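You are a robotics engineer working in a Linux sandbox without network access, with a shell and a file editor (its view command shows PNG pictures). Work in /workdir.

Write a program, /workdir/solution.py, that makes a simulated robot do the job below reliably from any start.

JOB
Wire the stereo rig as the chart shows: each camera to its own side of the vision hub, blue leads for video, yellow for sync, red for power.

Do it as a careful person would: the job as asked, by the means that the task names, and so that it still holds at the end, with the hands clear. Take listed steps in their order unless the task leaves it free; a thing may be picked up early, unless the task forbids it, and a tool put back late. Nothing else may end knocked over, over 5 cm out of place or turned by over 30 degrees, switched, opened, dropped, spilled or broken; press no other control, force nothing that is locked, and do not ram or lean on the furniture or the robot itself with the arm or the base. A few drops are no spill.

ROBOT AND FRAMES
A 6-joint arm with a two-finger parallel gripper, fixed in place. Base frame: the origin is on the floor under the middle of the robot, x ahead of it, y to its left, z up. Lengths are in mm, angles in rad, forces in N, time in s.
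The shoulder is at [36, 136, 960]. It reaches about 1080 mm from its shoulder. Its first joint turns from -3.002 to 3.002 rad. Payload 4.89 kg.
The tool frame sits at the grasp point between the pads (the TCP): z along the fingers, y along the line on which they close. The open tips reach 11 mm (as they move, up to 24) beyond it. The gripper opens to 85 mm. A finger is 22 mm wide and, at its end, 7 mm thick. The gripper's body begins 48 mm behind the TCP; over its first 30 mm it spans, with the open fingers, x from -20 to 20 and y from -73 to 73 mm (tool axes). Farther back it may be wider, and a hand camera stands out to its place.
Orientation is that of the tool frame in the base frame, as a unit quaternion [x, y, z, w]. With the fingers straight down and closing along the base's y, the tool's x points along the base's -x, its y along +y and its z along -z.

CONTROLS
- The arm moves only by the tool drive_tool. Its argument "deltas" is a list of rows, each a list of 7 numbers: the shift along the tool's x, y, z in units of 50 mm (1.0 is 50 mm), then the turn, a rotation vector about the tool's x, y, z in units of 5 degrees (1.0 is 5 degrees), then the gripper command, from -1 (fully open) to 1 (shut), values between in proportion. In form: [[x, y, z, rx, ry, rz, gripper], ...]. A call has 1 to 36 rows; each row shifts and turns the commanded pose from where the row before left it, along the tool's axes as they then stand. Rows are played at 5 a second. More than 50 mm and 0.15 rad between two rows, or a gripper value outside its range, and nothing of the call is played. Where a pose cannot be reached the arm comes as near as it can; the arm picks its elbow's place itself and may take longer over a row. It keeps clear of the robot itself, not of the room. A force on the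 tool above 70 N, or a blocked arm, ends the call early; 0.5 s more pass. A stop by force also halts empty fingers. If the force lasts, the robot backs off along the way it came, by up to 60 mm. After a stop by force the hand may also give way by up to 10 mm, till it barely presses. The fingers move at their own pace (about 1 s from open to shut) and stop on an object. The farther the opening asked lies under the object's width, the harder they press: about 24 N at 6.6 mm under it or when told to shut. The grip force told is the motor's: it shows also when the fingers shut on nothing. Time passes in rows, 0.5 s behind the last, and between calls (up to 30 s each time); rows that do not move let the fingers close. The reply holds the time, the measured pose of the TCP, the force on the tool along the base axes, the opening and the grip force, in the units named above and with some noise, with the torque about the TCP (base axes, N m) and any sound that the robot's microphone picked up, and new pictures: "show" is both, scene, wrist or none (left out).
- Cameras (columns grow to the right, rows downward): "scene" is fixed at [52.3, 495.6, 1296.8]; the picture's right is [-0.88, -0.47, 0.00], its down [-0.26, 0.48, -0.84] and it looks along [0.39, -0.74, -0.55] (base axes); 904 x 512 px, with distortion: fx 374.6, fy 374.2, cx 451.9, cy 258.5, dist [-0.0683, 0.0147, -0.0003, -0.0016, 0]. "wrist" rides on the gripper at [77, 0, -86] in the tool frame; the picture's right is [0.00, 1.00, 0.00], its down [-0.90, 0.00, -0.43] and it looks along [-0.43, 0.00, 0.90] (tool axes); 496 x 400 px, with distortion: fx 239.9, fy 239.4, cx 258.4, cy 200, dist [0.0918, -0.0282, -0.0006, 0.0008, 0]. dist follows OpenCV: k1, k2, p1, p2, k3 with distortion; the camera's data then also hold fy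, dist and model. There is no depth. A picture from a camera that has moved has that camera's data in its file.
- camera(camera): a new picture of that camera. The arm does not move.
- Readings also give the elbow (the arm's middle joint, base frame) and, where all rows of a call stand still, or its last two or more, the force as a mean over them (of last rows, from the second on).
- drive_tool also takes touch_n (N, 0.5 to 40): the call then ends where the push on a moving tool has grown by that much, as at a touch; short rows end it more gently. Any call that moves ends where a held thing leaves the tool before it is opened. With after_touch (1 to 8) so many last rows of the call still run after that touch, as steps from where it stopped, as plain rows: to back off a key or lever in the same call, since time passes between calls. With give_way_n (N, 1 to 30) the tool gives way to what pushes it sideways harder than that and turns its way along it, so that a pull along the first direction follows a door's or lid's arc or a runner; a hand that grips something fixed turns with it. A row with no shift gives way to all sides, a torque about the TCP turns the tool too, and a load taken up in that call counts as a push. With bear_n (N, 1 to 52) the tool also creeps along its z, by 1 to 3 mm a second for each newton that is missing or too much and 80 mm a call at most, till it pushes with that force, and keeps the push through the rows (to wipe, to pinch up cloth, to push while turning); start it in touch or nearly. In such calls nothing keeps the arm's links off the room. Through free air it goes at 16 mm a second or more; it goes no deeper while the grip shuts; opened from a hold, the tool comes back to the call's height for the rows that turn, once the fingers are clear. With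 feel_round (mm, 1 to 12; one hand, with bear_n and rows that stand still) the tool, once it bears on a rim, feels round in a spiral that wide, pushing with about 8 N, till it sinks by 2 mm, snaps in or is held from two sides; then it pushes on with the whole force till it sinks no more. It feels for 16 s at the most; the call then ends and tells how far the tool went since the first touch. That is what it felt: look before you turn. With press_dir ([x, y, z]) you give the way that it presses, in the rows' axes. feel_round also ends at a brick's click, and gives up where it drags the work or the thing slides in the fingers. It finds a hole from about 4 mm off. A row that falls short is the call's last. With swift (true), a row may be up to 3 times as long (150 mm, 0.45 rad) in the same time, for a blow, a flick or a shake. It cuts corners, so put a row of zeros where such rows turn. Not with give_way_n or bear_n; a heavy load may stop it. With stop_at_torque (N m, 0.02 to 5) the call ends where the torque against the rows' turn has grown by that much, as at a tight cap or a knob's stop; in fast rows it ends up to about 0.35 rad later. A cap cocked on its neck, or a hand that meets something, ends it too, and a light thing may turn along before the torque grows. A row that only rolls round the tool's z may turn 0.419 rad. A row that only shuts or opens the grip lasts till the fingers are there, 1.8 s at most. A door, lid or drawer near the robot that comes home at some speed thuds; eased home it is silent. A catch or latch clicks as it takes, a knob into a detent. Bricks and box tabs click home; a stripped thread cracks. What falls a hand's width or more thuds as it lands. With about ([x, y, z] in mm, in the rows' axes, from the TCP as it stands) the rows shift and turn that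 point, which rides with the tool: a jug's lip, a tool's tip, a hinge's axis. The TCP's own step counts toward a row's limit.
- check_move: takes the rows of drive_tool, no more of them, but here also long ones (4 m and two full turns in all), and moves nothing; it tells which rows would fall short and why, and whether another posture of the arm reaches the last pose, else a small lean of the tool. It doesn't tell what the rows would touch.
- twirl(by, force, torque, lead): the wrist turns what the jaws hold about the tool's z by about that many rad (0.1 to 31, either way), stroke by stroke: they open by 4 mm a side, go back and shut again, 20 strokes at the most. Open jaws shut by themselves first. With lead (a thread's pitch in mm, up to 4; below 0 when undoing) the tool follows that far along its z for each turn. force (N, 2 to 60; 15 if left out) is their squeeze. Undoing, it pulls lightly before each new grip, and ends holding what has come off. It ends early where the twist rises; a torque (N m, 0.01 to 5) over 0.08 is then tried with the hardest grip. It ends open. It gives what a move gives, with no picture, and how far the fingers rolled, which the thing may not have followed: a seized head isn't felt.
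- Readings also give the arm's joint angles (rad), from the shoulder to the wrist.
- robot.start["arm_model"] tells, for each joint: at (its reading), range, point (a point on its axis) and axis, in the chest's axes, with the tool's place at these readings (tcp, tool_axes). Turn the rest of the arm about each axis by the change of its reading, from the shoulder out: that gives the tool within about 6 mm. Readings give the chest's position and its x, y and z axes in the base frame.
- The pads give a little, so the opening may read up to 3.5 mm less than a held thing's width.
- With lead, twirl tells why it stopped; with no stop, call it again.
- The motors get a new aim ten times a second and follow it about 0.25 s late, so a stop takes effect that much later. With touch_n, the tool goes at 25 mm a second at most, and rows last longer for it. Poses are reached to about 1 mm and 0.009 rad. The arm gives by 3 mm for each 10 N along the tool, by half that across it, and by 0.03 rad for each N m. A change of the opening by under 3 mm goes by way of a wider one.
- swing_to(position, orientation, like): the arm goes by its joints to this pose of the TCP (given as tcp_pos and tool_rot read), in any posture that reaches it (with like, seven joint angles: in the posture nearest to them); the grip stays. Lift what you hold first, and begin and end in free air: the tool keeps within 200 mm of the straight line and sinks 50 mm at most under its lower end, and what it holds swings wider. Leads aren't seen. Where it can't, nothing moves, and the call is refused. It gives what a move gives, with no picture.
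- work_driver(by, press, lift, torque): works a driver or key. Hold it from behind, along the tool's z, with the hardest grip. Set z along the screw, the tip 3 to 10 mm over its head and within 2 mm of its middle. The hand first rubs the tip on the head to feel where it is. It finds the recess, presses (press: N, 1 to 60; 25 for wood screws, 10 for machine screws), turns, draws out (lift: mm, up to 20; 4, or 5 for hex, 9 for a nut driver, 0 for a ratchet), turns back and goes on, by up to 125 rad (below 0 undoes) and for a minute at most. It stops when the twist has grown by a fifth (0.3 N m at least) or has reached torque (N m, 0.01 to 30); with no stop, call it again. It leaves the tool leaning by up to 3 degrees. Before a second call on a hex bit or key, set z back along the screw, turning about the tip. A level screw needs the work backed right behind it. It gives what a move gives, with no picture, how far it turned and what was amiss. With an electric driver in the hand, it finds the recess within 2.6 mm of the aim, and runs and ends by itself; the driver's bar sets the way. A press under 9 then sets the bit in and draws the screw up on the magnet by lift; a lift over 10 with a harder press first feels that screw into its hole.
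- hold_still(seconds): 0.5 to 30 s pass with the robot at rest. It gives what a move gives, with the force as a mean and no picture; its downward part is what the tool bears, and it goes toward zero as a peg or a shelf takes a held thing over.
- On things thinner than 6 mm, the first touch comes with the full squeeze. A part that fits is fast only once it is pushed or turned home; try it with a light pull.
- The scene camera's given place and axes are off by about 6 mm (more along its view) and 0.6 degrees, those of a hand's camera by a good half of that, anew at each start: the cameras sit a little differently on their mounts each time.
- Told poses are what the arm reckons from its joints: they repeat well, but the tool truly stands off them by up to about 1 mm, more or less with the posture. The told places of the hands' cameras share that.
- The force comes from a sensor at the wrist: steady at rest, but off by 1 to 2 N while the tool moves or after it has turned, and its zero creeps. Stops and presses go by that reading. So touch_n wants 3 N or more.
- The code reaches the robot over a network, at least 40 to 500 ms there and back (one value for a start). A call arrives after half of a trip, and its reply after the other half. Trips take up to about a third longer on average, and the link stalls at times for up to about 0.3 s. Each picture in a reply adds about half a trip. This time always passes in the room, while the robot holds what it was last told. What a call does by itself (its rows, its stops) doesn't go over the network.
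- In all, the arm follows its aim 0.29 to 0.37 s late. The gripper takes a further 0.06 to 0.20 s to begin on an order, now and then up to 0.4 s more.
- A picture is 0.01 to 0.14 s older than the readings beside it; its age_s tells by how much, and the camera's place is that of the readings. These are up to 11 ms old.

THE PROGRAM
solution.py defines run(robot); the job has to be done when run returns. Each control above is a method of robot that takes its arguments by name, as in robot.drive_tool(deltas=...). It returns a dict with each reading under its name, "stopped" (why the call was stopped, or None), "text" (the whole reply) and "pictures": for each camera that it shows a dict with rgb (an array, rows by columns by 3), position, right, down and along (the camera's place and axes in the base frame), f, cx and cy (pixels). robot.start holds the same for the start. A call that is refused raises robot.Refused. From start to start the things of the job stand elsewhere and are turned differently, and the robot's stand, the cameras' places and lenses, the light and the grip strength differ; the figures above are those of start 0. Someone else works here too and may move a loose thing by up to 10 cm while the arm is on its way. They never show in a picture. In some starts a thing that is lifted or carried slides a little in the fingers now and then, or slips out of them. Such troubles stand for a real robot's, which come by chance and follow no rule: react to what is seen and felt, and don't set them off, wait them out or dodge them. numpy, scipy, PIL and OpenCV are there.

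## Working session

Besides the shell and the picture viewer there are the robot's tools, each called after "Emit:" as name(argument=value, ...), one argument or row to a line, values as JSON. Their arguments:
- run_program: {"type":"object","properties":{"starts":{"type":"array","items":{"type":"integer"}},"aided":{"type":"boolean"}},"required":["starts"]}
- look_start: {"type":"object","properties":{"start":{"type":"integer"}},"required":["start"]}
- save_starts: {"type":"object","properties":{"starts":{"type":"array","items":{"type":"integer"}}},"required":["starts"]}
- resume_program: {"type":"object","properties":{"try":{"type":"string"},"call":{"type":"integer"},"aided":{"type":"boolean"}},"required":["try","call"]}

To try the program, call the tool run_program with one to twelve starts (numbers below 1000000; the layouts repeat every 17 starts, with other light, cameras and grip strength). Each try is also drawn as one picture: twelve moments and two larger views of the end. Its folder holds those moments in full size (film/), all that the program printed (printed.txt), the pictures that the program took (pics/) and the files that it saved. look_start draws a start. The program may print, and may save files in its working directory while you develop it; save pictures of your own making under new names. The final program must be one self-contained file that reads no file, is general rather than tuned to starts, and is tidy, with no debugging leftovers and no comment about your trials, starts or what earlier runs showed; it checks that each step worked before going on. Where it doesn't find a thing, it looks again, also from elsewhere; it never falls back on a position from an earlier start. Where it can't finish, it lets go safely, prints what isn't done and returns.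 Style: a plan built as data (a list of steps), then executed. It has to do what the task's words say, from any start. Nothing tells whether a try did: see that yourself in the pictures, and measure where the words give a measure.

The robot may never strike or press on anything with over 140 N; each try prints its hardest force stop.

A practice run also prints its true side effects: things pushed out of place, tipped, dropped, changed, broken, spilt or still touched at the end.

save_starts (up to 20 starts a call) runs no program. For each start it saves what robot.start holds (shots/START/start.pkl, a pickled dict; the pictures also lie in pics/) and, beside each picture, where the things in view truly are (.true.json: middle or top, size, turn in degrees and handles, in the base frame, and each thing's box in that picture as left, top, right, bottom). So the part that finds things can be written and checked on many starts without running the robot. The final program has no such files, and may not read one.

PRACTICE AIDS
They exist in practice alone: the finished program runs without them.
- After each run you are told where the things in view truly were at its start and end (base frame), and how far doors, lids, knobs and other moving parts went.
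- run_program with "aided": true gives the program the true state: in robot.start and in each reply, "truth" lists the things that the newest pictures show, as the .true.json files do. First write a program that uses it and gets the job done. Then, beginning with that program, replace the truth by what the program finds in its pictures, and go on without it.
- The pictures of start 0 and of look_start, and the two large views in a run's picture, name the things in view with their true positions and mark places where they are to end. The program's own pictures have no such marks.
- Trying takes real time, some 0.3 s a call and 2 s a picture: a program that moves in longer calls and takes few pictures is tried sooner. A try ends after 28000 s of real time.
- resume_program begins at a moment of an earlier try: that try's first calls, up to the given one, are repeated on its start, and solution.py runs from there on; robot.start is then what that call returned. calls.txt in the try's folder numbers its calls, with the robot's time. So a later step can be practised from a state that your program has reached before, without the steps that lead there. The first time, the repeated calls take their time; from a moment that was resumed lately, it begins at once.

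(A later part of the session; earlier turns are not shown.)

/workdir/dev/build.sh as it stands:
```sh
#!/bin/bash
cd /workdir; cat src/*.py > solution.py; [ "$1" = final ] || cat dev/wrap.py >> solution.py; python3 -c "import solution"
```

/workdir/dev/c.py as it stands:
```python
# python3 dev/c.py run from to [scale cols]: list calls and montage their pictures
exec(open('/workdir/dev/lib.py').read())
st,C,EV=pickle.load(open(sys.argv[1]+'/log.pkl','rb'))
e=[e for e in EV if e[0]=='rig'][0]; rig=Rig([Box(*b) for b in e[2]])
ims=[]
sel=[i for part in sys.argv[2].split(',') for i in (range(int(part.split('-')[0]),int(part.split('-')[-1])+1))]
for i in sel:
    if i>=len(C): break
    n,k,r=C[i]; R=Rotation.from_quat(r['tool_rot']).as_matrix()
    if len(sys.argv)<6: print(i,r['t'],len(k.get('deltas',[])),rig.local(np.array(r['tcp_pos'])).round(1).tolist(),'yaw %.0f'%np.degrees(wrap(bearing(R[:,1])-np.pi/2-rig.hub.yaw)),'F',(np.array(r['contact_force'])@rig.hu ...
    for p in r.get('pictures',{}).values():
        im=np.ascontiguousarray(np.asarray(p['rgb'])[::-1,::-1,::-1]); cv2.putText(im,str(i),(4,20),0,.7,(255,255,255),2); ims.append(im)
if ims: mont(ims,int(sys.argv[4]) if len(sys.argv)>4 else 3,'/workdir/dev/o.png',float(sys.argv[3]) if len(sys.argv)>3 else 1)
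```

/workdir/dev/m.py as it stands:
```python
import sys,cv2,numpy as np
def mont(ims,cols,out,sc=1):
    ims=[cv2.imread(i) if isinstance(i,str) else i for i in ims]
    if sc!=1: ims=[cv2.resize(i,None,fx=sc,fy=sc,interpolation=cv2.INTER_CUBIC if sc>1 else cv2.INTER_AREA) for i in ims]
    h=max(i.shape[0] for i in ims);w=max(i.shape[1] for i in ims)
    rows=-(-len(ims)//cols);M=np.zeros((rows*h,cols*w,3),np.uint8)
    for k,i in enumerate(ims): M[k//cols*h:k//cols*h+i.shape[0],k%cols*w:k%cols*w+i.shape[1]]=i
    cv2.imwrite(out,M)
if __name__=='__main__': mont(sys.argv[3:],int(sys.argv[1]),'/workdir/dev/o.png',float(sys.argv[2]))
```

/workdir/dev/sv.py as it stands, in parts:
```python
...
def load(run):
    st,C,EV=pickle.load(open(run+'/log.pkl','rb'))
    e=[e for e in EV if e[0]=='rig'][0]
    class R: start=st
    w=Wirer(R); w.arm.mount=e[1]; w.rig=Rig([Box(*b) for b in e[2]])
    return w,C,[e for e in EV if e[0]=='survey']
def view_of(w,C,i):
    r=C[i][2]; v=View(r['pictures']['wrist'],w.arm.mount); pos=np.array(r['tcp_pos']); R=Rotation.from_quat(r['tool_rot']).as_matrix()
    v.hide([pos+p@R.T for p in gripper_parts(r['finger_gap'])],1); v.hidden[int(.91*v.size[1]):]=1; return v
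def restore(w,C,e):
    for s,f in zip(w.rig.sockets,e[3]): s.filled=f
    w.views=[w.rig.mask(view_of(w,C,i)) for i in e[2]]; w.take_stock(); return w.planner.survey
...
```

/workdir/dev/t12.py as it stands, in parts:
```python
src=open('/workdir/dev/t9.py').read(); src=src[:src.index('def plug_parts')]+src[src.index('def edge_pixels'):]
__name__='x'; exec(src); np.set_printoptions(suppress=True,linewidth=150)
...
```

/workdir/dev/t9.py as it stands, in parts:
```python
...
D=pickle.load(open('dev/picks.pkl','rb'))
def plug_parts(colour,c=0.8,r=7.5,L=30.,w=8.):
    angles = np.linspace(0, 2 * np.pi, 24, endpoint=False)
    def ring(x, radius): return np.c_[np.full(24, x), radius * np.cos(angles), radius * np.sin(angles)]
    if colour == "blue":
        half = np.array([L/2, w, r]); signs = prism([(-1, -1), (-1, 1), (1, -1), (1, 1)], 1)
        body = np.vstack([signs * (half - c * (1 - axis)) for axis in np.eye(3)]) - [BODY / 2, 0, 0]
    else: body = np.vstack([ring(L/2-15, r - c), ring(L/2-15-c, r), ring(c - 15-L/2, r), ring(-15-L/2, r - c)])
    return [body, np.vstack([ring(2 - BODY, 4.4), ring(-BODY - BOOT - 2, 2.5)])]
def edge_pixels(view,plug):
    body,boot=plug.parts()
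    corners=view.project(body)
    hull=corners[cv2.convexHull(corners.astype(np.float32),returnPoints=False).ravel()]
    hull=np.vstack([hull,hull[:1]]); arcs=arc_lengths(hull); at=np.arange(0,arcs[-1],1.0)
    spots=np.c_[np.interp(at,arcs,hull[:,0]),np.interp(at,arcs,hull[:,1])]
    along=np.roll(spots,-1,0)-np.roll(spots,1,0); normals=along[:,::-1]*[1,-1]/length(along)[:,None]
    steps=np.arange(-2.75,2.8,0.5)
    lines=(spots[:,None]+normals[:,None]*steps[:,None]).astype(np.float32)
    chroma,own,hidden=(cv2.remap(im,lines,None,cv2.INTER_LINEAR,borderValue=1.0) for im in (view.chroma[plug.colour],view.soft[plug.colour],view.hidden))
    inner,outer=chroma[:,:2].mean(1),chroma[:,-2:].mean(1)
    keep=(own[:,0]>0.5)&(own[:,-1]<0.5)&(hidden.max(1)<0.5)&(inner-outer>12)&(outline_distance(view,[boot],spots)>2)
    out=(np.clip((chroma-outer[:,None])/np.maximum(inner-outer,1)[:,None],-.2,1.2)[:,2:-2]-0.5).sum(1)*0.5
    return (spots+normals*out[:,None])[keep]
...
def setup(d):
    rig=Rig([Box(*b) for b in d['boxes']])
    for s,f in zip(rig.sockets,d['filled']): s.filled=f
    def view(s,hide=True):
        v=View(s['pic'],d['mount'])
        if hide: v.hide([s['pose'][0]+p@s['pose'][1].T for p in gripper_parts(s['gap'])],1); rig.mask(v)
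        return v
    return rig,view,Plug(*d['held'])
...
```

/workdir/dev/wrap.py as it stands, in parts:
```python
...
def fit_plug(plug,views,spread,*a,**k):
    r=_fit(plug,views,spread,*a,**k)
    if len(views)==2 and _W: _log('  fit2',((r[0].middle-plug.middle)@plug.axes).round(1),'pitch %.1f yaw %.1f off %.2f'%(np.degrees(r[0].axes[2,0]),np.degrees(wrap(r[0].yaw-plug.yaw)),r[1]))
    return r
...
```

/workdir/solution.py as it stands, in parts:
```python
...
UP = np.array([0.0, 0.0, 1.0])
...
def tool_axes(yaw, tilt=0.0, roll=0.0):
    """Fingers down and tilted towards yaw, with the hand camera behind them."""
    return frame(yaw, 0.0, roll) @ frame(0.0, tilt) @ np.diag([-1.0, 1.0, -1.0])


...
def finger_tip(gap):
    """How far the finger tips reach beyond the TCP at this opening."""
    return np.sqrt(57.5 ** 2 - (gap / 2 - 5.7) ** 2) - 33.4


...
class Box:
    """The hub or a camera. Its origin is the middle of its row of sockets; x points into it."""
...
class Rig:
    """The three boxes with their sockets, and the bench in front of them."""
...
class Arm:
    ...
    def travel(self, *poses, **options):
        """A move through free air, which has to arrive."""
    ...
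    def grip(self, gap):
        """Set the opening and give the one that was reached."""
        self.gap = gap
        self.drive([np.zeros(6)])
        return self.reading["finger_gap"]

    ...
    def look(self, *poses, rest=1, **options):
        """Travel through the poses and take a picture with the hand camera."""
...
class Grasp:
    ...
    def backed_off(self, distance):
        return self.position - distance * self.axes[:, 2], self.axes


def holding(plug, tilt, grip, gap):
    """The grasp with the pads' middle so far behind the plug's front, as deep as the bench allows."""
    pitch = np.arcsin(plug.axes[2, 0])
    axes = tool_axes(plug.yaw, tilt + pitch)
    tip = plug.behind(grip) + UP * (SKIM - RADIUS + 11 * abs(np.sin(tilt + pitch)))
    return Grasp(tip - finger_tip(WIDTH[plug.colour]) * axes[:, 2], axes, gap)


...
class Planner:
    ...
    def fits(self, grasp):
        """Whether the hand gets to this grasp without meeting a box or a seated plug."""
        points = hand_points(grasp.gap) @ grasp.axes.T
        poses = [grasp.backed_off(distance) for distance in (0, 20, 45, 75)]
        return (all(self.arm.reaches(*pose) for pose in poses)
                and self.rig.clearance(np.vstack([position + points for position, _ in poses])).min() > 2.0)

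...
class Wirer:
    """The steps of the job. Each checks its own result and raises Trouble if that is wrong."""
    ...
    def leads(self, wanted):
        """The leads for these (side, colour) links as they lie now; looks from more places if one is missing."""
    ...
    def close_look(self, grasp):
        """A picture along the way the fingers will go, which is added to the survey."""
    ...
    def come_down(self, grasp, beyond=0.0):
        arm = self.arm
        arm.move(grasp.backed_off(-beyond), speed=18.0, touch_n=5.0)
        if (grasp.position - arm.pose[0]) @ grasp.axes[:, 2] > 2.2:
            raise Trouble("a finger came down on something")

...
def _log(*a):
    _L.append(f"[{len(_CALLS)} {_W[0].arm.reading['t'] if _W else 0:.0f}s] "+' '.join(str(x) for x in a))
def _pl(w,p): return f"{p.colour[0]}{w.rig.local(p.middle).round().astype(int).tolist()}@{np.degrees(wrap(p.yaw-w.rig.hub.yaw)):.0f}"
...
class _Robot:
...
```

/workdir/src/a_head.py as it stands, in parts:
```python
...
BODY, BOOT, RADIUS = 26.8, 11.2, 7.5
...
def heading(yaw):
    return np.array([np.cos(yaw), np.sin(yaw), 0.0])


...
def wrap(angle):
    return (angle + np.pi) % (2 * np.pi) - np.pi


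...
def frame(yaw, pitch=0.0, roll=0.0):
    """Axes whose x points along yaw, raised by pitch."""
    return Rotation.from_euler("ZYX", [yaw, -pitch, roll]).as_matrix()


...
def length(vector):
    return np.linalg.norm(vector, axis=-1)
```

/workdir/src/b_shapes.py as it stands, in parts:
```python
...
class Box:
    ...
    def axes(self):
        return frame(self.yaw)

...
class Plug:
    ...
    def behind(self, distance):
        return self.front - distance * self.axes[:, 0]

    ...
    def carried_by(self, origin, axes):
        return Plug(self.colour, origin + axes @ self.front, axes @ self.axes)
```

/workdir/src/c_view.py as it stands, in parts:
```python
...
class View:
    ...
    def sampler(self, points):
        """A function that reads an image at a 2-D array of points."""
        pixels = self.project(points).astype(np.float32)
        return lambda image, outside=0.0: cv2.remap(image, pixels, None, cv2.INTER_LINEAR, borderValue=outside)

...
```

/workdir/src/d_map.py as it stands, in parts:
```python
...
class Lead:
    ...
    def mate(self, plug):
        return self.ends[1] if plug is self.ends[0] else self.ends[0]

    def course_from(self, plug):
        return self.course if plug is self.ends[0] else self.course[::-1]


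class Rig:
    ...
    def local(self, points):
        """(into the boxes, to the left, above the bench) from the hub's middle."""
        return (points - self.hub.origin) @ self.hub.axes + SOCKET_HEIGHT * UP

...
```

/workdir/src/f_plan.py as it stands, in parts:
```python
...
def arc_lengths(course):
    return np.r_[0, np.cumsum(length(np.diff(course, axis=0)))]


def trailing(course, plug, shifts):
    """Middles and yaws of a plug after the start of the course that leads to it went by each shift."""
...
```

View /workdir/dev/o.png

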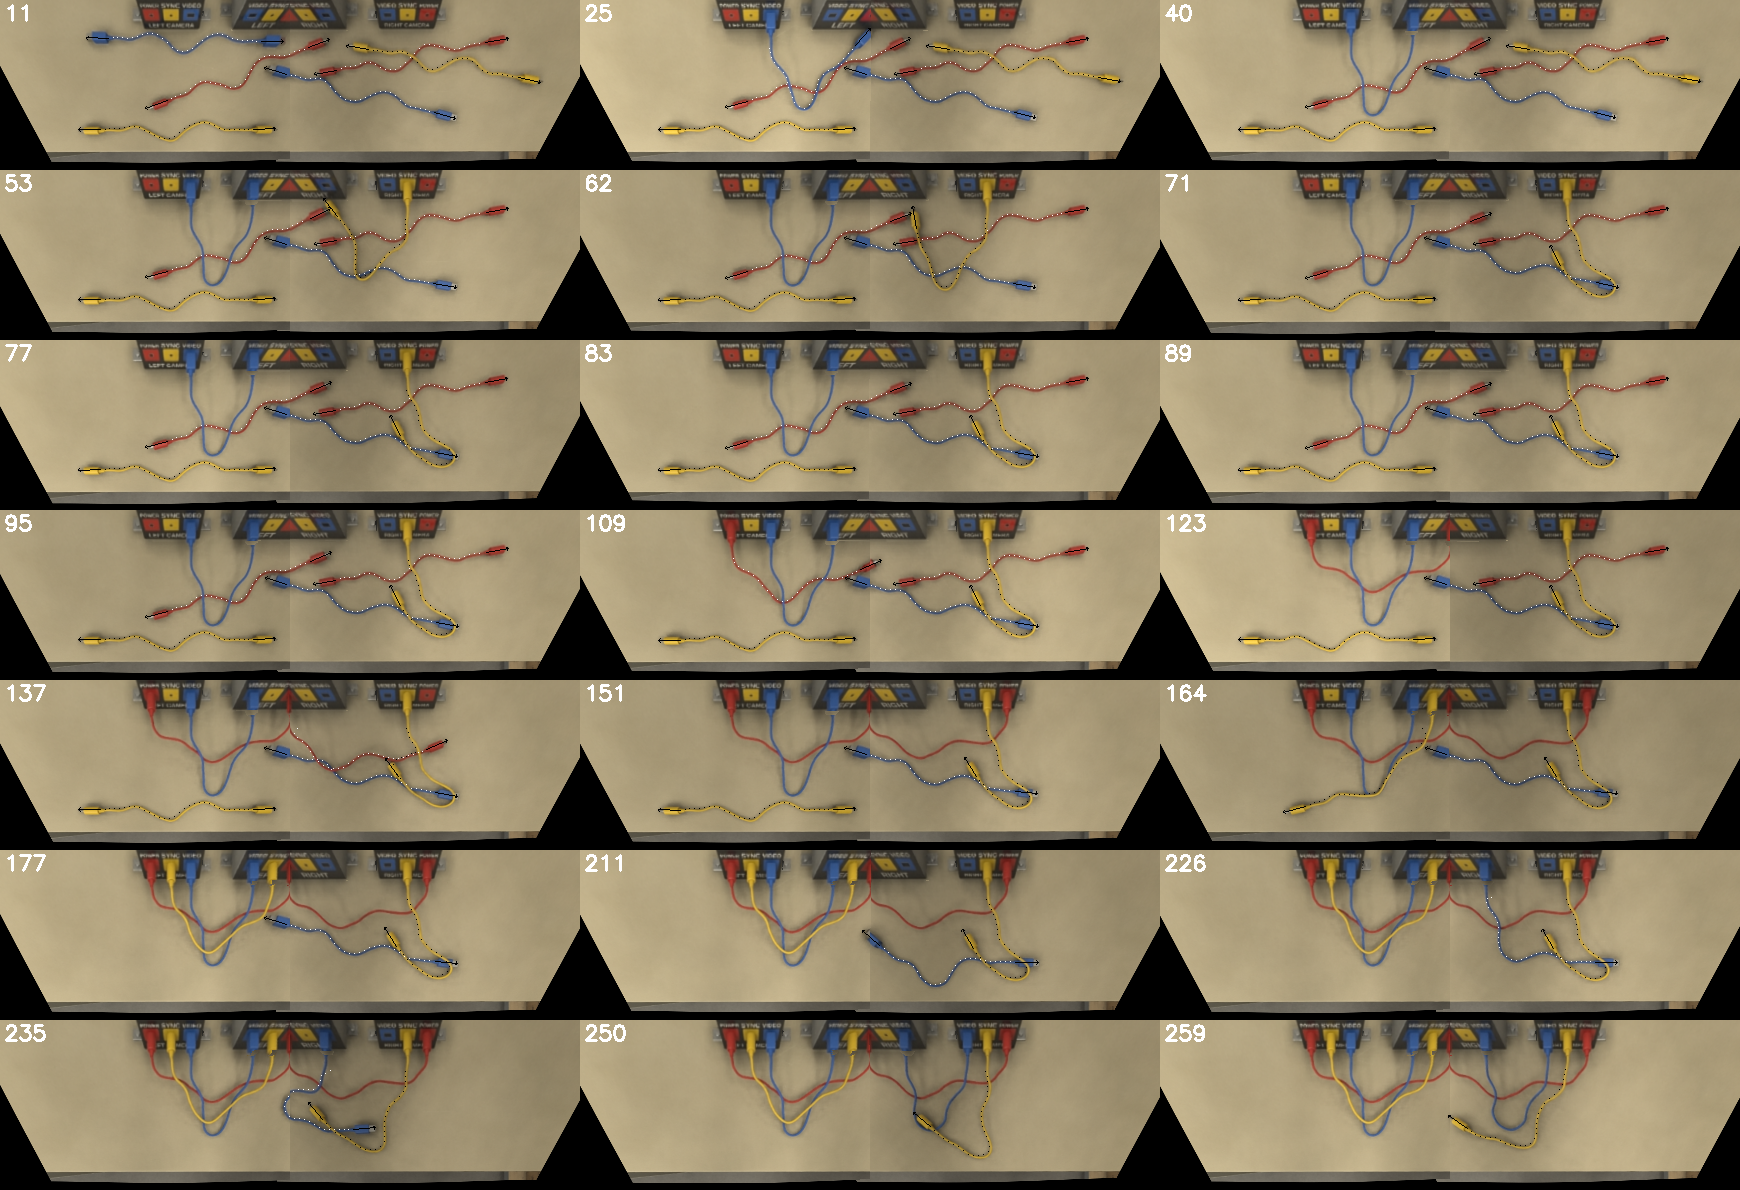

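```bash
cd /workdir && cat > dev/ds2.py <<'E'
__name__='x'; exec(open('/workdir/dev/sv.py').read())
import re
D=[]
for d in sorted(glob.glob('runs/0*')):
    if d<'runs/007' or d>'runs/010': continue
    w,C,S=load(d); first={}
    for e in S: first.setdefault(e[2][0],e)
    S=list(first.values()); txt=open(d+'/log.txt').read(); SV=[restore(w,C,e) for e in S]; rig=w.rig
    def loc(p): return (rig.local(p.middle)[:2],wrap(p.yaw-rig.hub.yaw),bool(p.socket))
    for k in range(len(S)-1):
        n=S[k][1]; seg=[m[2] for m in re.finditer(r'\[(\d+) \d+s\] (.*)',txt) if n<=int(m[1])<S[k+1][1]]
        if any('TROUBLE' in s and 'no room' not in s for s in seg): continue
        pl=[s for s in seg if s.startswith('PLUG')]; pi=[s for s in seg if 'pinch' in s]
        if pl:
            m=re.match(r'PLUG (.)\[(.*?)\].*mate .\[(.*?)\]',pl[0]); pos=np.array(eval(m[2])); 
            if eval(m[3])[2]>20: continue
            lead,plug=min(((l,p) for l in SV[k].leads for p in l.ends),key=lambda e:length(rig.local(e[1].middle)-pos))
            sock=[s for s,a,b in zip(rig.sockets,S[k][3],S[k+1][3]) if b and not a][0]
            l2=[l for l in SV[k+1].leads if any(p.socket is sock for p in l.ends)]
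            if not l2: continue
            l2=l2[0]; p2=[p for p in l2.ends if p.socket][0]
            D.append(dict(kind='plug',name=d[14:]+':'+str(n),course=rig.local(lead.course_from(plug))[:,:2],start=loc(plug),goal=loc(p2),mate=loc(lead.mate(plug)),after=loc(l2.mate(p2)),course2=rig.local(l2.course_from(p2))[:,:2]))
        elif pi:
            v=np.array([float(x) for x in re.findall(r'-?\d+\.',pi[0])]); pt,sh=v[:3],v[3:]
            lead=min(SV[k].leads,key=lambda l:length(rig.local(l.course)-pt).min()); i=length(rig.local(lead.course)-pt).argmin()
            l2=[l for l in SV[k+1].leads if (l.side,l.colour)==(lead.side,lead.colour)]
            if not l2: continue
            l2=l2[0]; e2=l2.ends if sum(length(a.middle-b.middle)**2+1e6*(a.socket is not b.socket) for a,b in zip(lead.ends,l2.ends))<sum(length(a.middle-b.middle)**2+1e6*(a.socket is not b.socket) for a,b in zip(lead.ends,l2.ends[::-1])) else l2.ends[::-1]
            for p,c,p2 in zip(lead.ends,(lead.course[i::-1],lead.course[i:]),e2):
                if not p.socket: D.append(dict(kind='pinch',name=d[14:]+':'+str(n),course=rig.local(c)[:,:2],shift=sh[:2],mate=loc(p),after=loc(p2),course2=rig.local(l2.course)[:,:2]))
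pickle.dump(D,open('dev/drags.pkl','wb')); print(len(D),sum(d['kind']=='pinch' for d in D))
E
python3 dev/ds2.py
cat > dev/t13.py <<'E'
exec(open('/workdir/dev/lib.py').read()); np.set_printoptions(suppress=True,linewidth=150)
D=pickle.load(open('dev/drags.pkl','rb'))
def z(p): return np.concatenate([p,np.zeros(np.shape(p)[:-1]+(1,))],-1)
def mk(m): return Plug('red',z(m[0])+heading(m[1])*BODY/2,frame(m[1]))
def old(d):
    sh=z(d['shift']) if d['kind']=='pinch' else mk(d['goal']).behind(85)-mk(d['start']).behind(73)
    m,y=trailing(z(d['course']),mk(d['mate']),sh[None]); return m[0,:2],y[0]
def drag(course,plug,shifts,turns,lifted,stiff=1e5,mass=100.,keep=0.5,steps=10,its=4,seg=22):
    arcs=arc_lengths(course); n=max(int(arcs[-1]/seg+.5),1)
    at=np.linspace(0,arcs[-1],n+1); c=course[:,0]+1j*course[:,1]
    nodes=np.r_[np.interp(at,arcs,c),complex(*plug.behind(5)[:2])]
    links=np.diff(nodes); L=np.abs(links); th0=np.unwrap(np.angle(links))
    B=np.eye(n+1)-np.eye(n+1,k=-1); k=np.full(n+1,stiff/L[0]); k[0]*=2; k[-1]*=2
    bends=np.r_[0,np.diff(th0)]; rest=keep*(bends-ndimage.gaussian_filter1d(bends,2.5))
    K=B.T@(k[:,None]*B)
    f=L[0]*np.clip(np.r_[at[1:],1e3]/lifted-.3,0.03,1); f[-2]+=.35*mass; f[-1]=.65*mass
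    th=np.tile(th0,(len(shifts),1)); prev=np.tile(nodes[1:],(len(shifts),1)); idx=np.maximum.outer(np.arange(n+1),np.arange(n+1))
    for s in range(1,steps+1):
        base=nodes[0]+shifts[:,None]*s/steps; r=np.tile(rest,(len(shifts),1)); r[:,0]=th0[0]+turns*s/steps
        for _ in range(its):
            e=L*np.exp(1j*th); slip=base+np.cumsum(e,1)-prev; w=f/np.sqrt(np.abs(slip)**2+0.3**2)
            W=np.cumsum(w[:,::-1],1)[:,::-1]; F=np.cumsum((w*slip)[:,::-1],1)[:,::-1]
            g=(F*e.conj()).imag+((th@B.T-r)*k)@B
            H=W[:,idx]*(e[:,:,None]*e.conj()[:,None]).real+K
            H[:,np.arange(n+1),np.arange(n+1)]+=np.maximum(0,-(F*e.conj()).real)
            th=th-np.clip(np.linalg.solve(H,g[...,None])[...,0],-.4,.4)
        prev=base+np.cumsum(L*np.exp(1j*th),1)
    return np.c_[base,prev],th[:,-1]
def new(d,l1=100,l2=60,**k):
    c=d['course']
    if d['kind']=='pinch': sh=d['shift']; t=0; lf=l2; c=c[min(4,len(c)-3):]
    else: sh=(mk(d['goal']).behind(38+25)-mk(d['start']).tail)[:2]; t=-d['start'][1]; lf=l1
    N,y=drag(c,mk(d['mate']),np.array([complex(*sh)]),np.array([t]),lf,**k); m=N[0,-1]-8.4*np.exp(1j*y[0]); d['N']=N[0]; return np.array([m.real,m.imag]),y[0]
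def score(f,**k):
    E=np.array([(length(m-d['after'][0]),abs(np.degrees(wrap(y-d['after'][1])))) for d in D for m,y in [f(d,**k)]]); P=np.array([d['kind']=='pinch' for d in D])
    return ' '.join(f"{n}: mean {E[s].mean(0).round(1)} p90 {np.percentile(E[s],90,0).round()}" for n,s in (('plug',~P),('pinch',P)))
if __name__=='__main__':
    print('old',score(old))
    for st in (3e4,1e5,3e5):
        for mass in (50,200):
            for keep in (0,1): print(st,mass,keep,score(new,stiff=st,mass=mass,keep=keep))
E
python3 dev/t13.py
```

```text
85 29
old plug: mean [23.5 17.8] p90 [34. 52.] pinch: mean [20.3 18.3] p90 [46. 51.]
30000.0 50 0 plug: mean [38.7 17.6] p90 [63. 54.] pinch: mean [27.8 31. ] p90 [49. 54.]
30000.0 50 1 plug: mean [38.2 17. ] p90 [62. 52.] pinch: mean [27.9 30.9] p90 [49. 53.]
30000.0 200 0 plug: mean [40.3 17. ] p90 [66. 53.] pinch: mean [30.8 37.7] p90 [55. 66.]
30000.0 200 1 plug: mean [40.1 16.8] p90 [66. 52.] pinch: mean [30.7 37.7] p90 [55. 65.]
100000.0 50 0 plug: mean [37. 14.] p90 [59. 35.] pinch: mean [23.  22.3] p90 [46. 50.]
100000.0 50 1 plug: mean [33.6 15.7] p90 [56. 51.] pinch: mean [23.2 22.5] p90 [47. 54.]
100000.0 200 0 plug: mean [39.  15.9] p90 [63. 46.] pinch: mean [26.6 31.7] p90 [49. 55.]
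100000.0 200 1 plug: mean [37.8 16.3] p90 [61. 53.] pinch: mean [26.5 31.6] p90 [49. 53.]
300000.0 50 0 plug: mean [40.7 12.8] p90 [56. 31.] pinch: mean [21.5 18. ] p90 [45. 47.]
300000.0 50 1 plug: mean [33.8 10.9] p90 [51. 25.] pinch: mean [21.  18.6] p90 [44. 46.]
300000.0 200 0 plug: mean [36.  15.5] p90 [58. 43.] pinch: mean [21.5 23.6] p90 [43. 49.]
300000.0 200 1 plug: mean [31.7 13.8] p90 [54. 38.] pinch: mean [21.4 23.5] p90 [42. 52.]
```

```bash
cd /workdir && cat > dev/t14.py <<'E'
__name__='x'; exec(open('/workdir/dev/t13.py').read().replace('def new(d,l1=100','def new(d,off=25,l1=100').replace('38+25','38+off'))
def val(**k):
    E=np.array([(length(m-d['after'][0]),abs(np.degrees(wrap(y-d['after'][1])))) for d in D for m,y in [new(d,**k)]]); return E.mean(0)@[1,.6]
P=dict(off=0,l1=100,l2=60,stiff=3e5,mass=100,keep=1.); best=val(**P)
for r in range(3):
    for k in P:
        for f in ((-8,8) if k=='off' else (-.3,.3) if k=='keep' else (.6,1.6)):
            Q=dict(P); Q[k]=P[k]+f if k in('off','keep') else P[k]*f; v=val(**Q)
            if v<best: best,P=v,Q
print(P,score(new,**P))
ims=[]
for d in [d for d in D if d['kind']=='pinch'][:20]+[d for d in D if d['kind']=='plug'][:16]:
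    m,y=new(d,**P); im=np.full((170,280,3),255,np.uint8); c0=d['course'][:,1].mean()
    px=lambda p:np.round(np.c_[140-(np.atleast_2d(p)[:,1]-c0)/2,40-np.atleast_2d(p)[:,0]/2]).astype(np.int32)
    cv2.line(im,(0,40),(280,40),(200,200,200))
    for c,col in ((d['course'],(160,160,160)),(d['course2'],(0,160,0)),(np.c_[d['N'].real,d['N'].imag],(0,0,255))): cv2.polylines(im,[px(c)],False,col)
    for (m,y),col in ((d['mate'][:2],(160,160,160)),(d['after'][:2],(0,160,0)),((m,y),(0,0,255)),(old(d),(255,0,0))): cv2.polylines(im,[px(np.array([m-13*heading(y)[:2],m+13*heading(y)[:2]]))],False,col,3)
    cv2.putText(im,d['name'],(2,12),0,.4,(0,0,0)); ims.append(im)
mont(ims,6,'dev/o.png')
E
python3 dev/t14.py
```

```text
{'off': -8, 'l1': 57.599999999999994, 'l2': 245.76000000000005, 'stiff': 768000.0, 'mass': 160.0, 'keep': 1.6} plug: mean [16.6  8.6] p90 [29. 19.] pinch: mean [17.6 18. ] p90 [34. 43.]
```

View /workdir/dev/o.png

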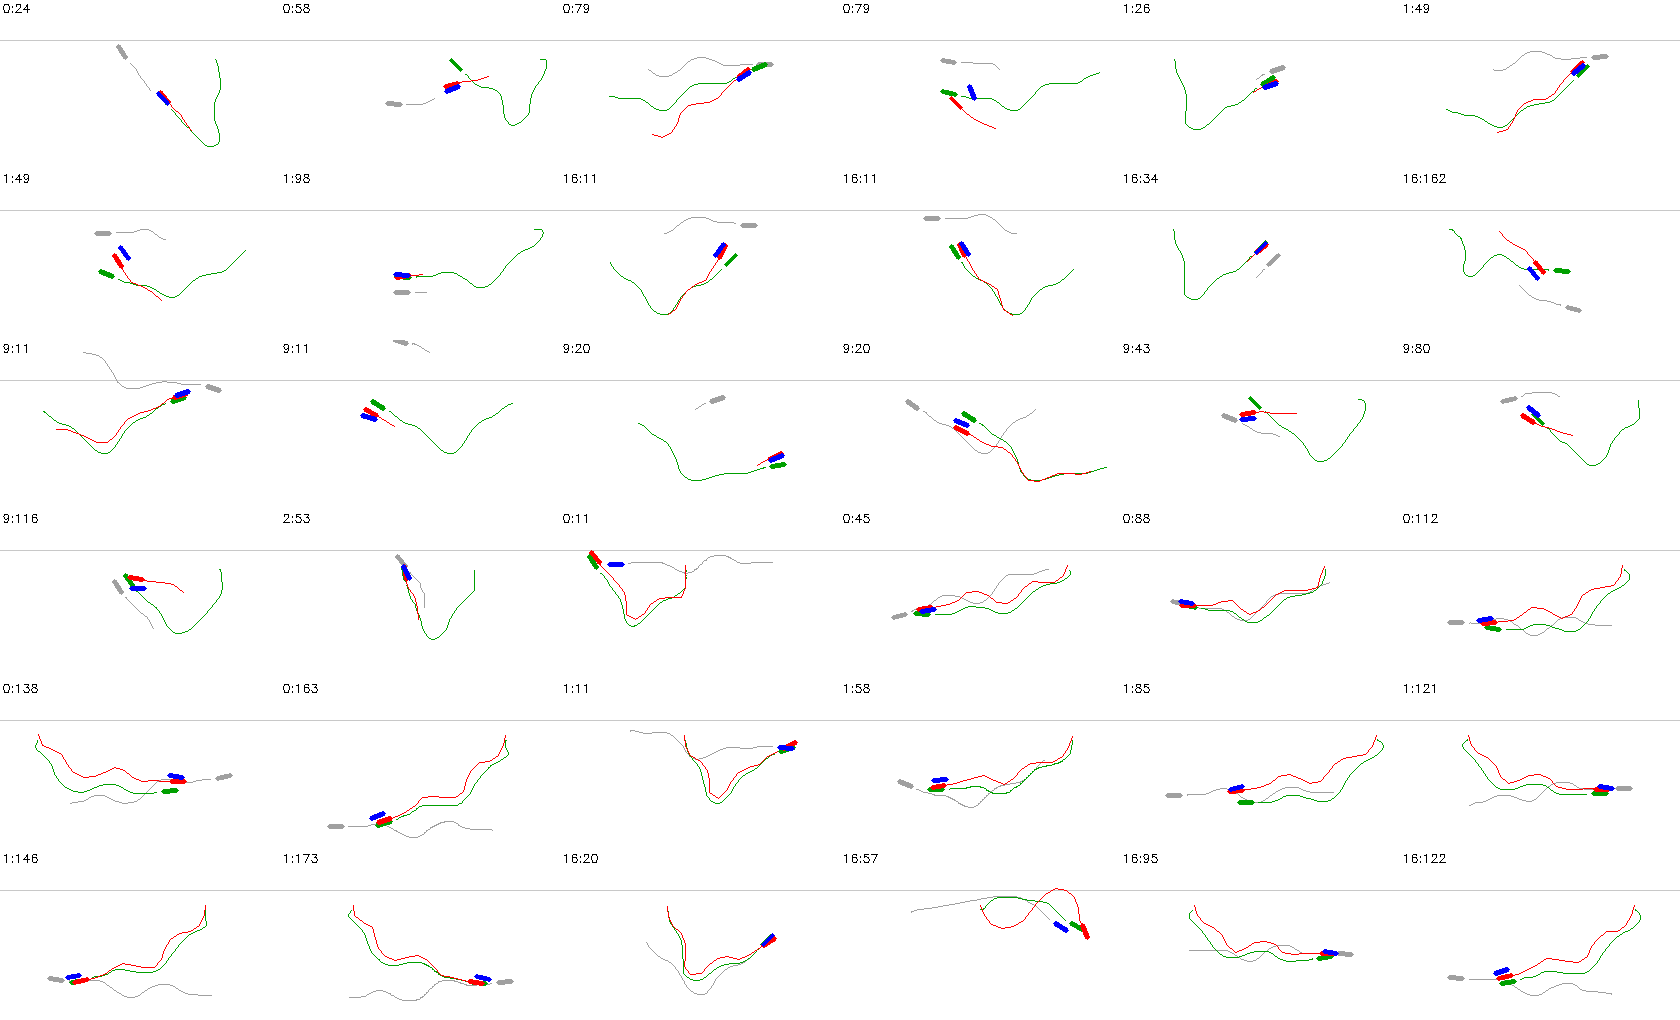

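```bash
cd /workdir && cat > dev/t15.py <<'E'
src=open('/workdir/dev/t9.py').read(); src=src[:src.index('def plug_parts')]+src[src.index('def edge_pixels'):]
__name__='x'; exec(src); np.set_printoptions(suppress=True,linewidth=150)
def pin_width(view,plug):
    across,ahead=np.meshgrid(np.arange(-12,12.1,0.5),np.arange(5,11.1,1.0))
    red,_,blue=view.sampler(plug.front+np.dstack([ahead,across,0*ahead+4])@plug.axes.T)(view.rgb).mean(axis=0).T
    warmth=(red-blue)/(red+blue+10)
    steel,bench=np.median(warmth[20:29]),np.median(np.r_[warmth[:6],warmth[-6:]])
    return 0.5*np.sum(np.clip((bench-warmth[6:-6])/max(bench-steel,1e-3),0,1)),bench-steel
ims=[];W={True:[],False:[]}
for d in sorted(D,key=lambda d:d['grip']['gap']>15.5):
    if d['held'][0]!='blue': continue
    rig,view,h=setup(d); p=h.carried_by(*d['grip']['pose']); p=Plug('blue',np.r_[p.front[:2],rig.level+7.5],frame(p.yaw))
    V=[view(d['above']),view(d['behind'])]; p=fit_plug(p,V[:1],[3,3,0,0,0,.1])[0]
    w=pin_width(V[0],p); W[d['grip']['gap']>15.5].append(w)
    a,b=np.meshgrid(np.arange(-16,16,.25),np.arange(20,-32,-.25)); im=V[0].sampler(p.front+np.dstack([b,a,0*a+4])@p.axes.T)(V[0].rgb)[...,::-1].astype(np.uint8).copy()
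    cv2.putText(im,'%.1f %.1f'%(d['grip']['gap'],w[0]),(2,14),0,.5,(255,255,255)); ims.append(im)
for k in W: print(k,np.round(W[k],2).T)
mont(ims[:39],13,'dev/o.png')
E
python3 dev/t15.py
```

```text
True [[11.48 11.56 12.48 12.22 12.3  11.71 12.54 11.86 12.3  12.26 11.64  4.5  12.62 12.51 12.04 11.93 12.1  12.7  11.84 11.95 12.14 12.41 12.87 11.5
  12.67 11.42 12.35 11.54 12.43 11.99 13.38 11.5  12.11 11.93]
 [ 0.08  0.09  0.11  0.07  0.11  0.09  0.1   0.08  0.1   0.09  0.08 -0.03  0.11  0.11  0.07  0.11  0.08  0.11  0.08  0.08  0.08  0.1   0.1   0.09
   0.11  0.08  0.1   0.09  0.11  0.08  0.09  0.08  0.1   0.08]]
False [[8.87 8.23 8.52 8.64 8.82 8.64]
 [0.08 0.08 0.09 0.1  0.09 0.09]]
```

View /workdir/dev/o.png

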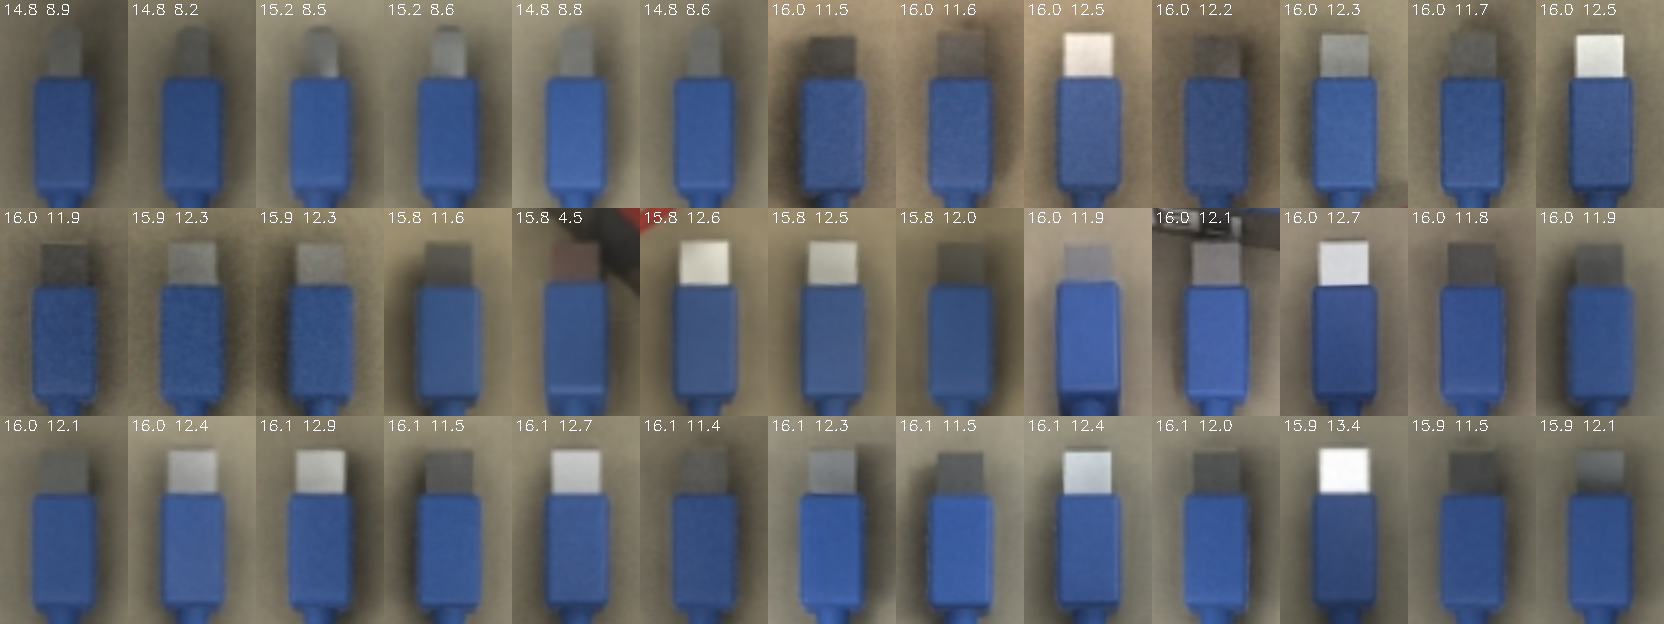

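```bash
cd /workdir && python3 dev/c.py runs/009_start4 54-60 1 3 >/dev/null; sed -n 55,62p runs/009_start4/calls.txt | cut -c1-80; cat > dev/resume.py <<'E'


# ---- development: resume with the rig of an earlier try
def _restore(robot,folder,call):
    st,C,EV=pickle.load(open(folder+'/log.pkl','rb'))
    class R(_Robot): pass
    r=_Robot(robot); r.start=dict(st); w=Wirer(r)
    w.arm.reading=robot.start; w.arm.aim=w.arm.pose
    e=[e for e in EV if e[0]=='rig'][0]; _EV.append(e)
    w.arm.mount=e[1]; w.rig=Rig([Box(*b) for b in e[2]])
    for s,f in zip(w.rig.sockets,[e for e in EV if e[0]=='survey' and e[1]>=call][0][3]): s.filled=f
    return w,st
def run(robot):
    w,st=_restore(robot,_FOLDER,_CALL)
    try: _experiment(w)
    except Exception: _log(traceback.format_exc()); print(traceback.format_exc()[-600:])
    open('log.txt','w').write('\n'.join(_L)+'\n'); pickle.dump((st,_CALLS,_EV),open('log.pkl','wb'))
E
cat > dev/x2.py <<'E'
_FOLDER,_CALL='/workdir/runs/009_start4',58
def _experiment(w):
    arm=w.arm
    for k in range(4):
        w.views=[]
        lead=w.leads([('left','blue')])[('left','blue')]; plug=[p for p in lead.ends if not p.socket][0]
        above=w.close_look(holding(plug,0.0,17,12.0))
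        plug=fit_plug(plug,[above],[3,3,0,0,0,.1])[0]
        side=1 if tool_axes(plug.yaw,0,0.5)[:,2]@w.rig.hub.axes[:,0]>0 else -1
        neck=plug.behind(BODY+13.5)+0.5*UP
        def at(roll,up):
            axes=tool_axes(plug.yaw,0,side*np.radians(roll)); return Grasp(neck+up*UP-(finger_tip(8.0)-2.8)*axes[:,2],axes,12.0)
        print(_pl(w,plug),side,w.planner.fits(at(-22,0)),w.planner.fits(at(48,4.5)))
        arm.travel(at(-22,0).backed_off(80),at(-22,0).backed_off(20))
        w.come_down(at(-22,0)); print(arm.force,arm.grip(0.0))
        arm.look(at(0,4).backed_off(0))
        arm.look(*[at(r,4.5).backed_off(0) for r in (16,32,48)]); print(arm.force,arm.reading['finger_gap'])
        arm.grip(12.0)
        arm.travel(at(48,4.5).backed_off(15),speed=30.)
        arm.look(at(48,24.5).backed_off(60))
    w.close_look(holding(plug,0.0,17,12.0))
E
dev/build.sh; cat dev/resume.py dev/x2.py >> solution.py
```

```text
55 104.6 s drive_tool
56 106.3 s drive_tool
57 107.6 s drive_tool
58 109.0 s drive_tool
59 112.1 s drive_tool
60 115.2 s drive_tool
61 118.5 s drive_tool
62 121.0 s drive_tool
```

Emit:
resume_program(
  try="runs/009_start4",
  call=58,
  aided=true,
)

```text
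start 4: the program ran to its end; ended at 191 s after 38 calls; force stops 0; side effects: none; picture: runs/010_start4/film.png
truly, at the start (base frame, mm): yellow sync lead middle [636.0, 294.0, 744.0]; yellow sync plug middle [637.0, 125.0, 748.0], turned 177.0 degrees; yellow sync plug middle [639.0, 462.0, 747.0], turned -2.0 degrees; red power lead middle [650.0, 217.0, 744.0]; red power plug middle [640.0, 50.0, 747.0], turned 178.0 degrees; red power plug middle [664.0, 383.0, 747.0], turned -3.0 degrees; blue video lead middle [760.0, 209.0, 743.0]; blue video plug middle [746.0, 41.0, 747.0], turned 172.0 degrees; blue video plug middle [794.0, 377.0, 747.0], turned -8.0 degrees; blue video lead middle [712.0, -235.0, 743.0]; blue video plug middle [726.0, -66.0, 747.0], turned -5.0 degrees; blue video plug middle [697.0, -405.0, 747.0], turned 175.0 degrees; yellow sync lead middle [638.0, -217.0, 743.0]; yellow sync plug middle [633.0, -47.0, 747.0], turned 1.0 degrees; yellow sync plug middle [641.0, -388.0, 747.0], turned -179.0 degrees; red power lead middle [762.0, -301.0, 743.0]
truly, at the end (base frame, mm): yellow sync lead middle [630.0, 291.0, 744.0]; yellow sync plug middle [623.0, 119.0, 748.0], turned -179.0 degrees; yellow sync plug middle [639.0, 462.0, 747.0], turned -2.0 degrees; red power lead middle [638.0, 210.0, 744.0]; red power plug middle [639.0, 40.0, 748.0], turned -172.0 degrees; red power plug middle [663.0, 377.0, 748.0], turned -10.0 degrees; blue video lead middle [674.0, 129.0, 764.0]; blue video plug middle [708.0, -18.0, 748.0], turned 135.0 degrees; blue video plug middle [767.0, 201.0, 780.0], turned -90.0 degrees; blue video lead middle [712.0, -235.0, 743.0]; blue video plug middle [726.0, -66.0, 747.0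], turned -5.0 degrees; blue video plug middle [697.0, -405.0, 747.0], turned 175.0 degrees; yellow sync lead middle [638.0, -217.0, 743.0]; yellow sync plug middle [633.0, -47.0, 747.0], turned 1.0 degrees; yellow sync plug middle [641.0, -388.0, 747.0], turned -179.0 degrees; red power lead middle [762.0, -301.0, 743.0]
b[-101, -26, 8]@-79 1 True True
[-0.2 -0.3  0.5] 8.0
[ 4.4  1.6 -1.1] 8.0
b[-92, -24, 8]@-72 1 True True
[ 0.1 -0.9  0.3] 8.5
[ 3.5  0.7 -0.5] 8.5
b[-81, -21, 8]@-67 1 False True
[ 0.3 -0.3 -0.3] 8.5
[ 4.4  0.7 -1. ] 8.5
b[-72, -17, 8]@-62 1 False True
Traceback (most recent call last):
  File "solution.py", line 1416, in run
    try: _experiment(w)
         ~~~~~~~~~~~^^^
  File "solution.py", line 1433, in _experiment
    w.come_down(at(-22,0)); print(arm.force,arm.grip(0.0))
    ~~~~~~~~~~~^^^^^^^^^^^
  File "solution.py", line 1125, in come_down
    raise Trouble("a finger came down on something")
<run_path>.Trouble: a finger came down on something
```

```bash
cd /workdir && python3 dev/c.py runs/010_start4 2,6,7,10,13,17,18,21,24,28,29,32,35 0.8 4 q
```

```text
(no output)
```

View /workdir/dev/o.png

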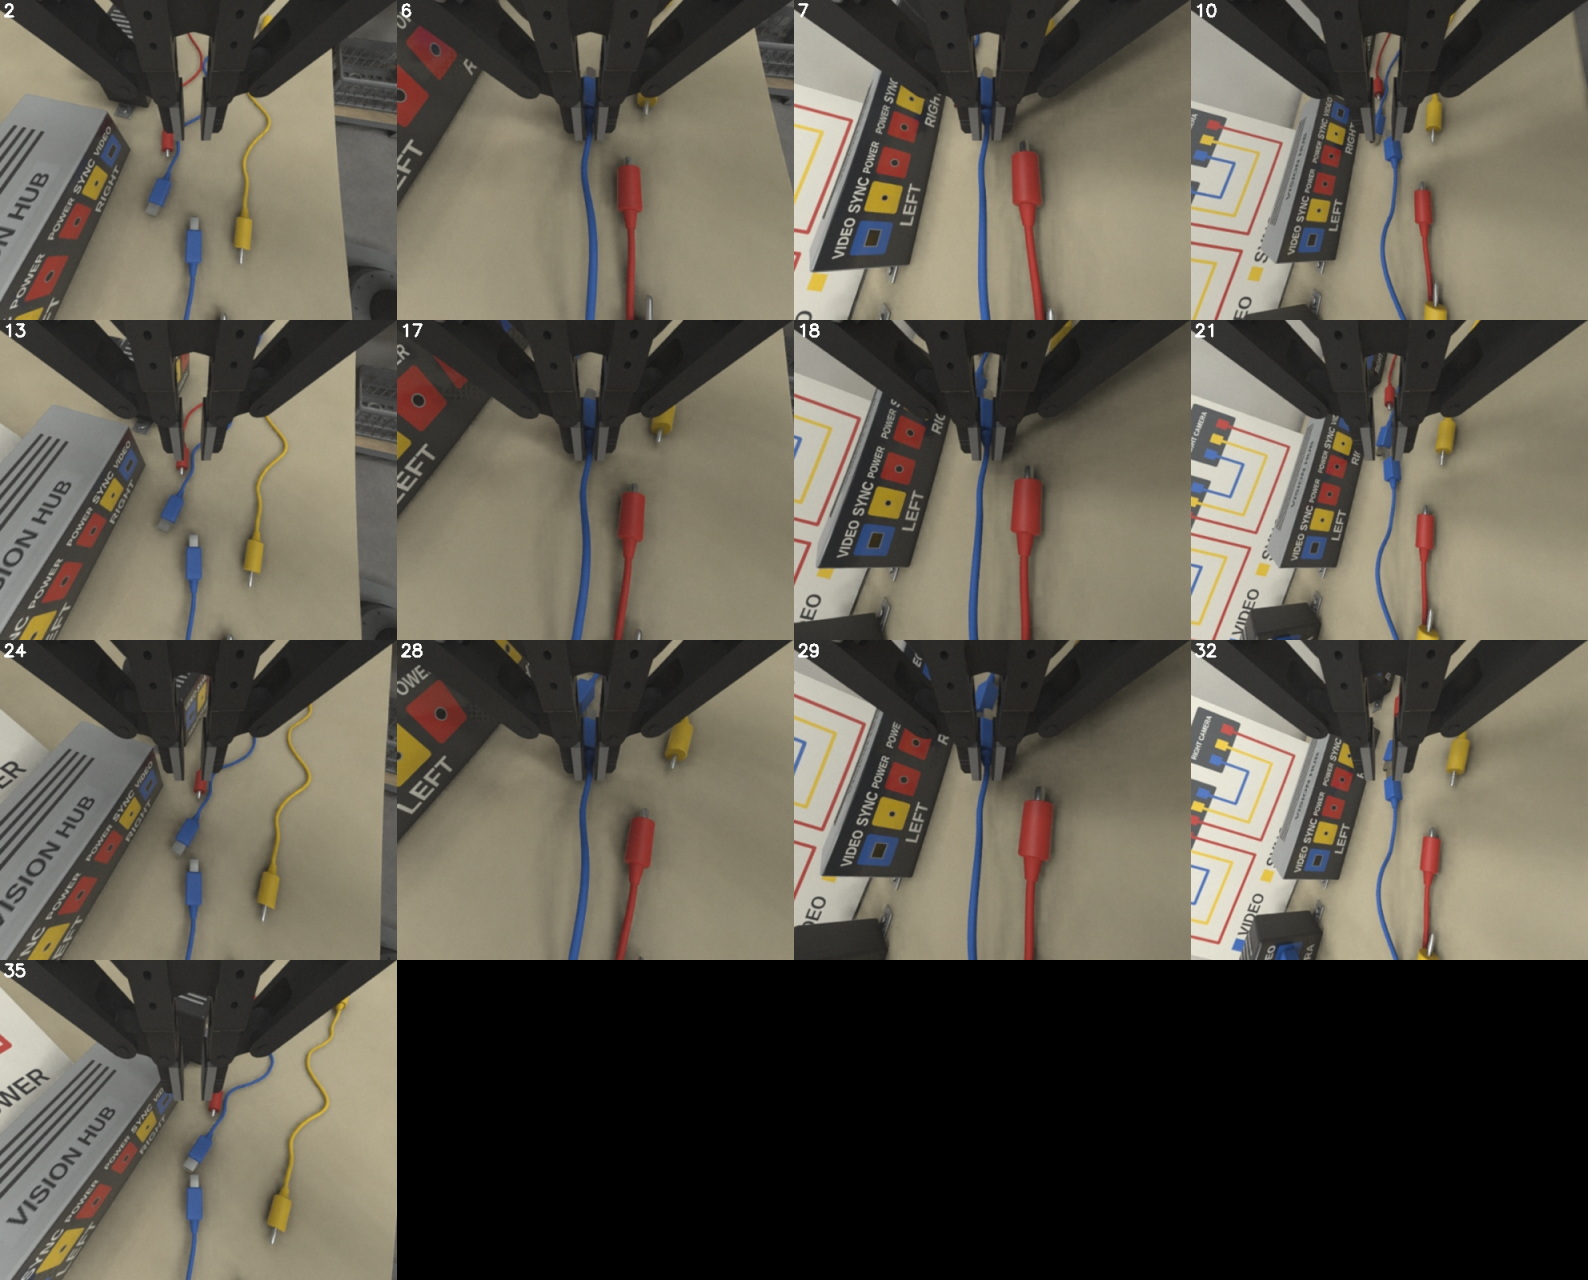

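```bash
cd /workdir && cat > dev/z.py <<'E'
# python3 dev/z.py run calls : zoom on the fingers
exec(open('/workdir/dev/lib.py').read())
st,C,EV=pickle.load(open(sys.argv[1]+'/log.pkl','rb')); ims=[]
sel=[i for part in sys.argv[2].split(',') for i in (range(int(part.split('-')[0]),int(part.split('-')[-1])+1))]
for i in sel:
    if i<len(C) and 'wrist' in C[i][2]['pictures']:
        p=C[i][2]['pictures']['wrist']; x=int(p['cx']); im=np.ascontiguousarray(np.asarray(p['rgb'])[60:330,x-30:x+30][::-1,::-1,::-1]); im=cv2.convertScaleAbs(cv2.resize(im,None,fx=2.2,fy=2.2,interpolation=cv2.INTER_CUBIC),alpha=1.4); cv2.putText(im,str(i),(4,20),0,.7,(255,255,255),2); ims.append(im)
mont(ims,13,'dev/o.png')
E
python3 dev/z.py runs/010_start4 2,6,7,10,13,17,18,21,24,28,29,32,35
```

```text
(no output)
```

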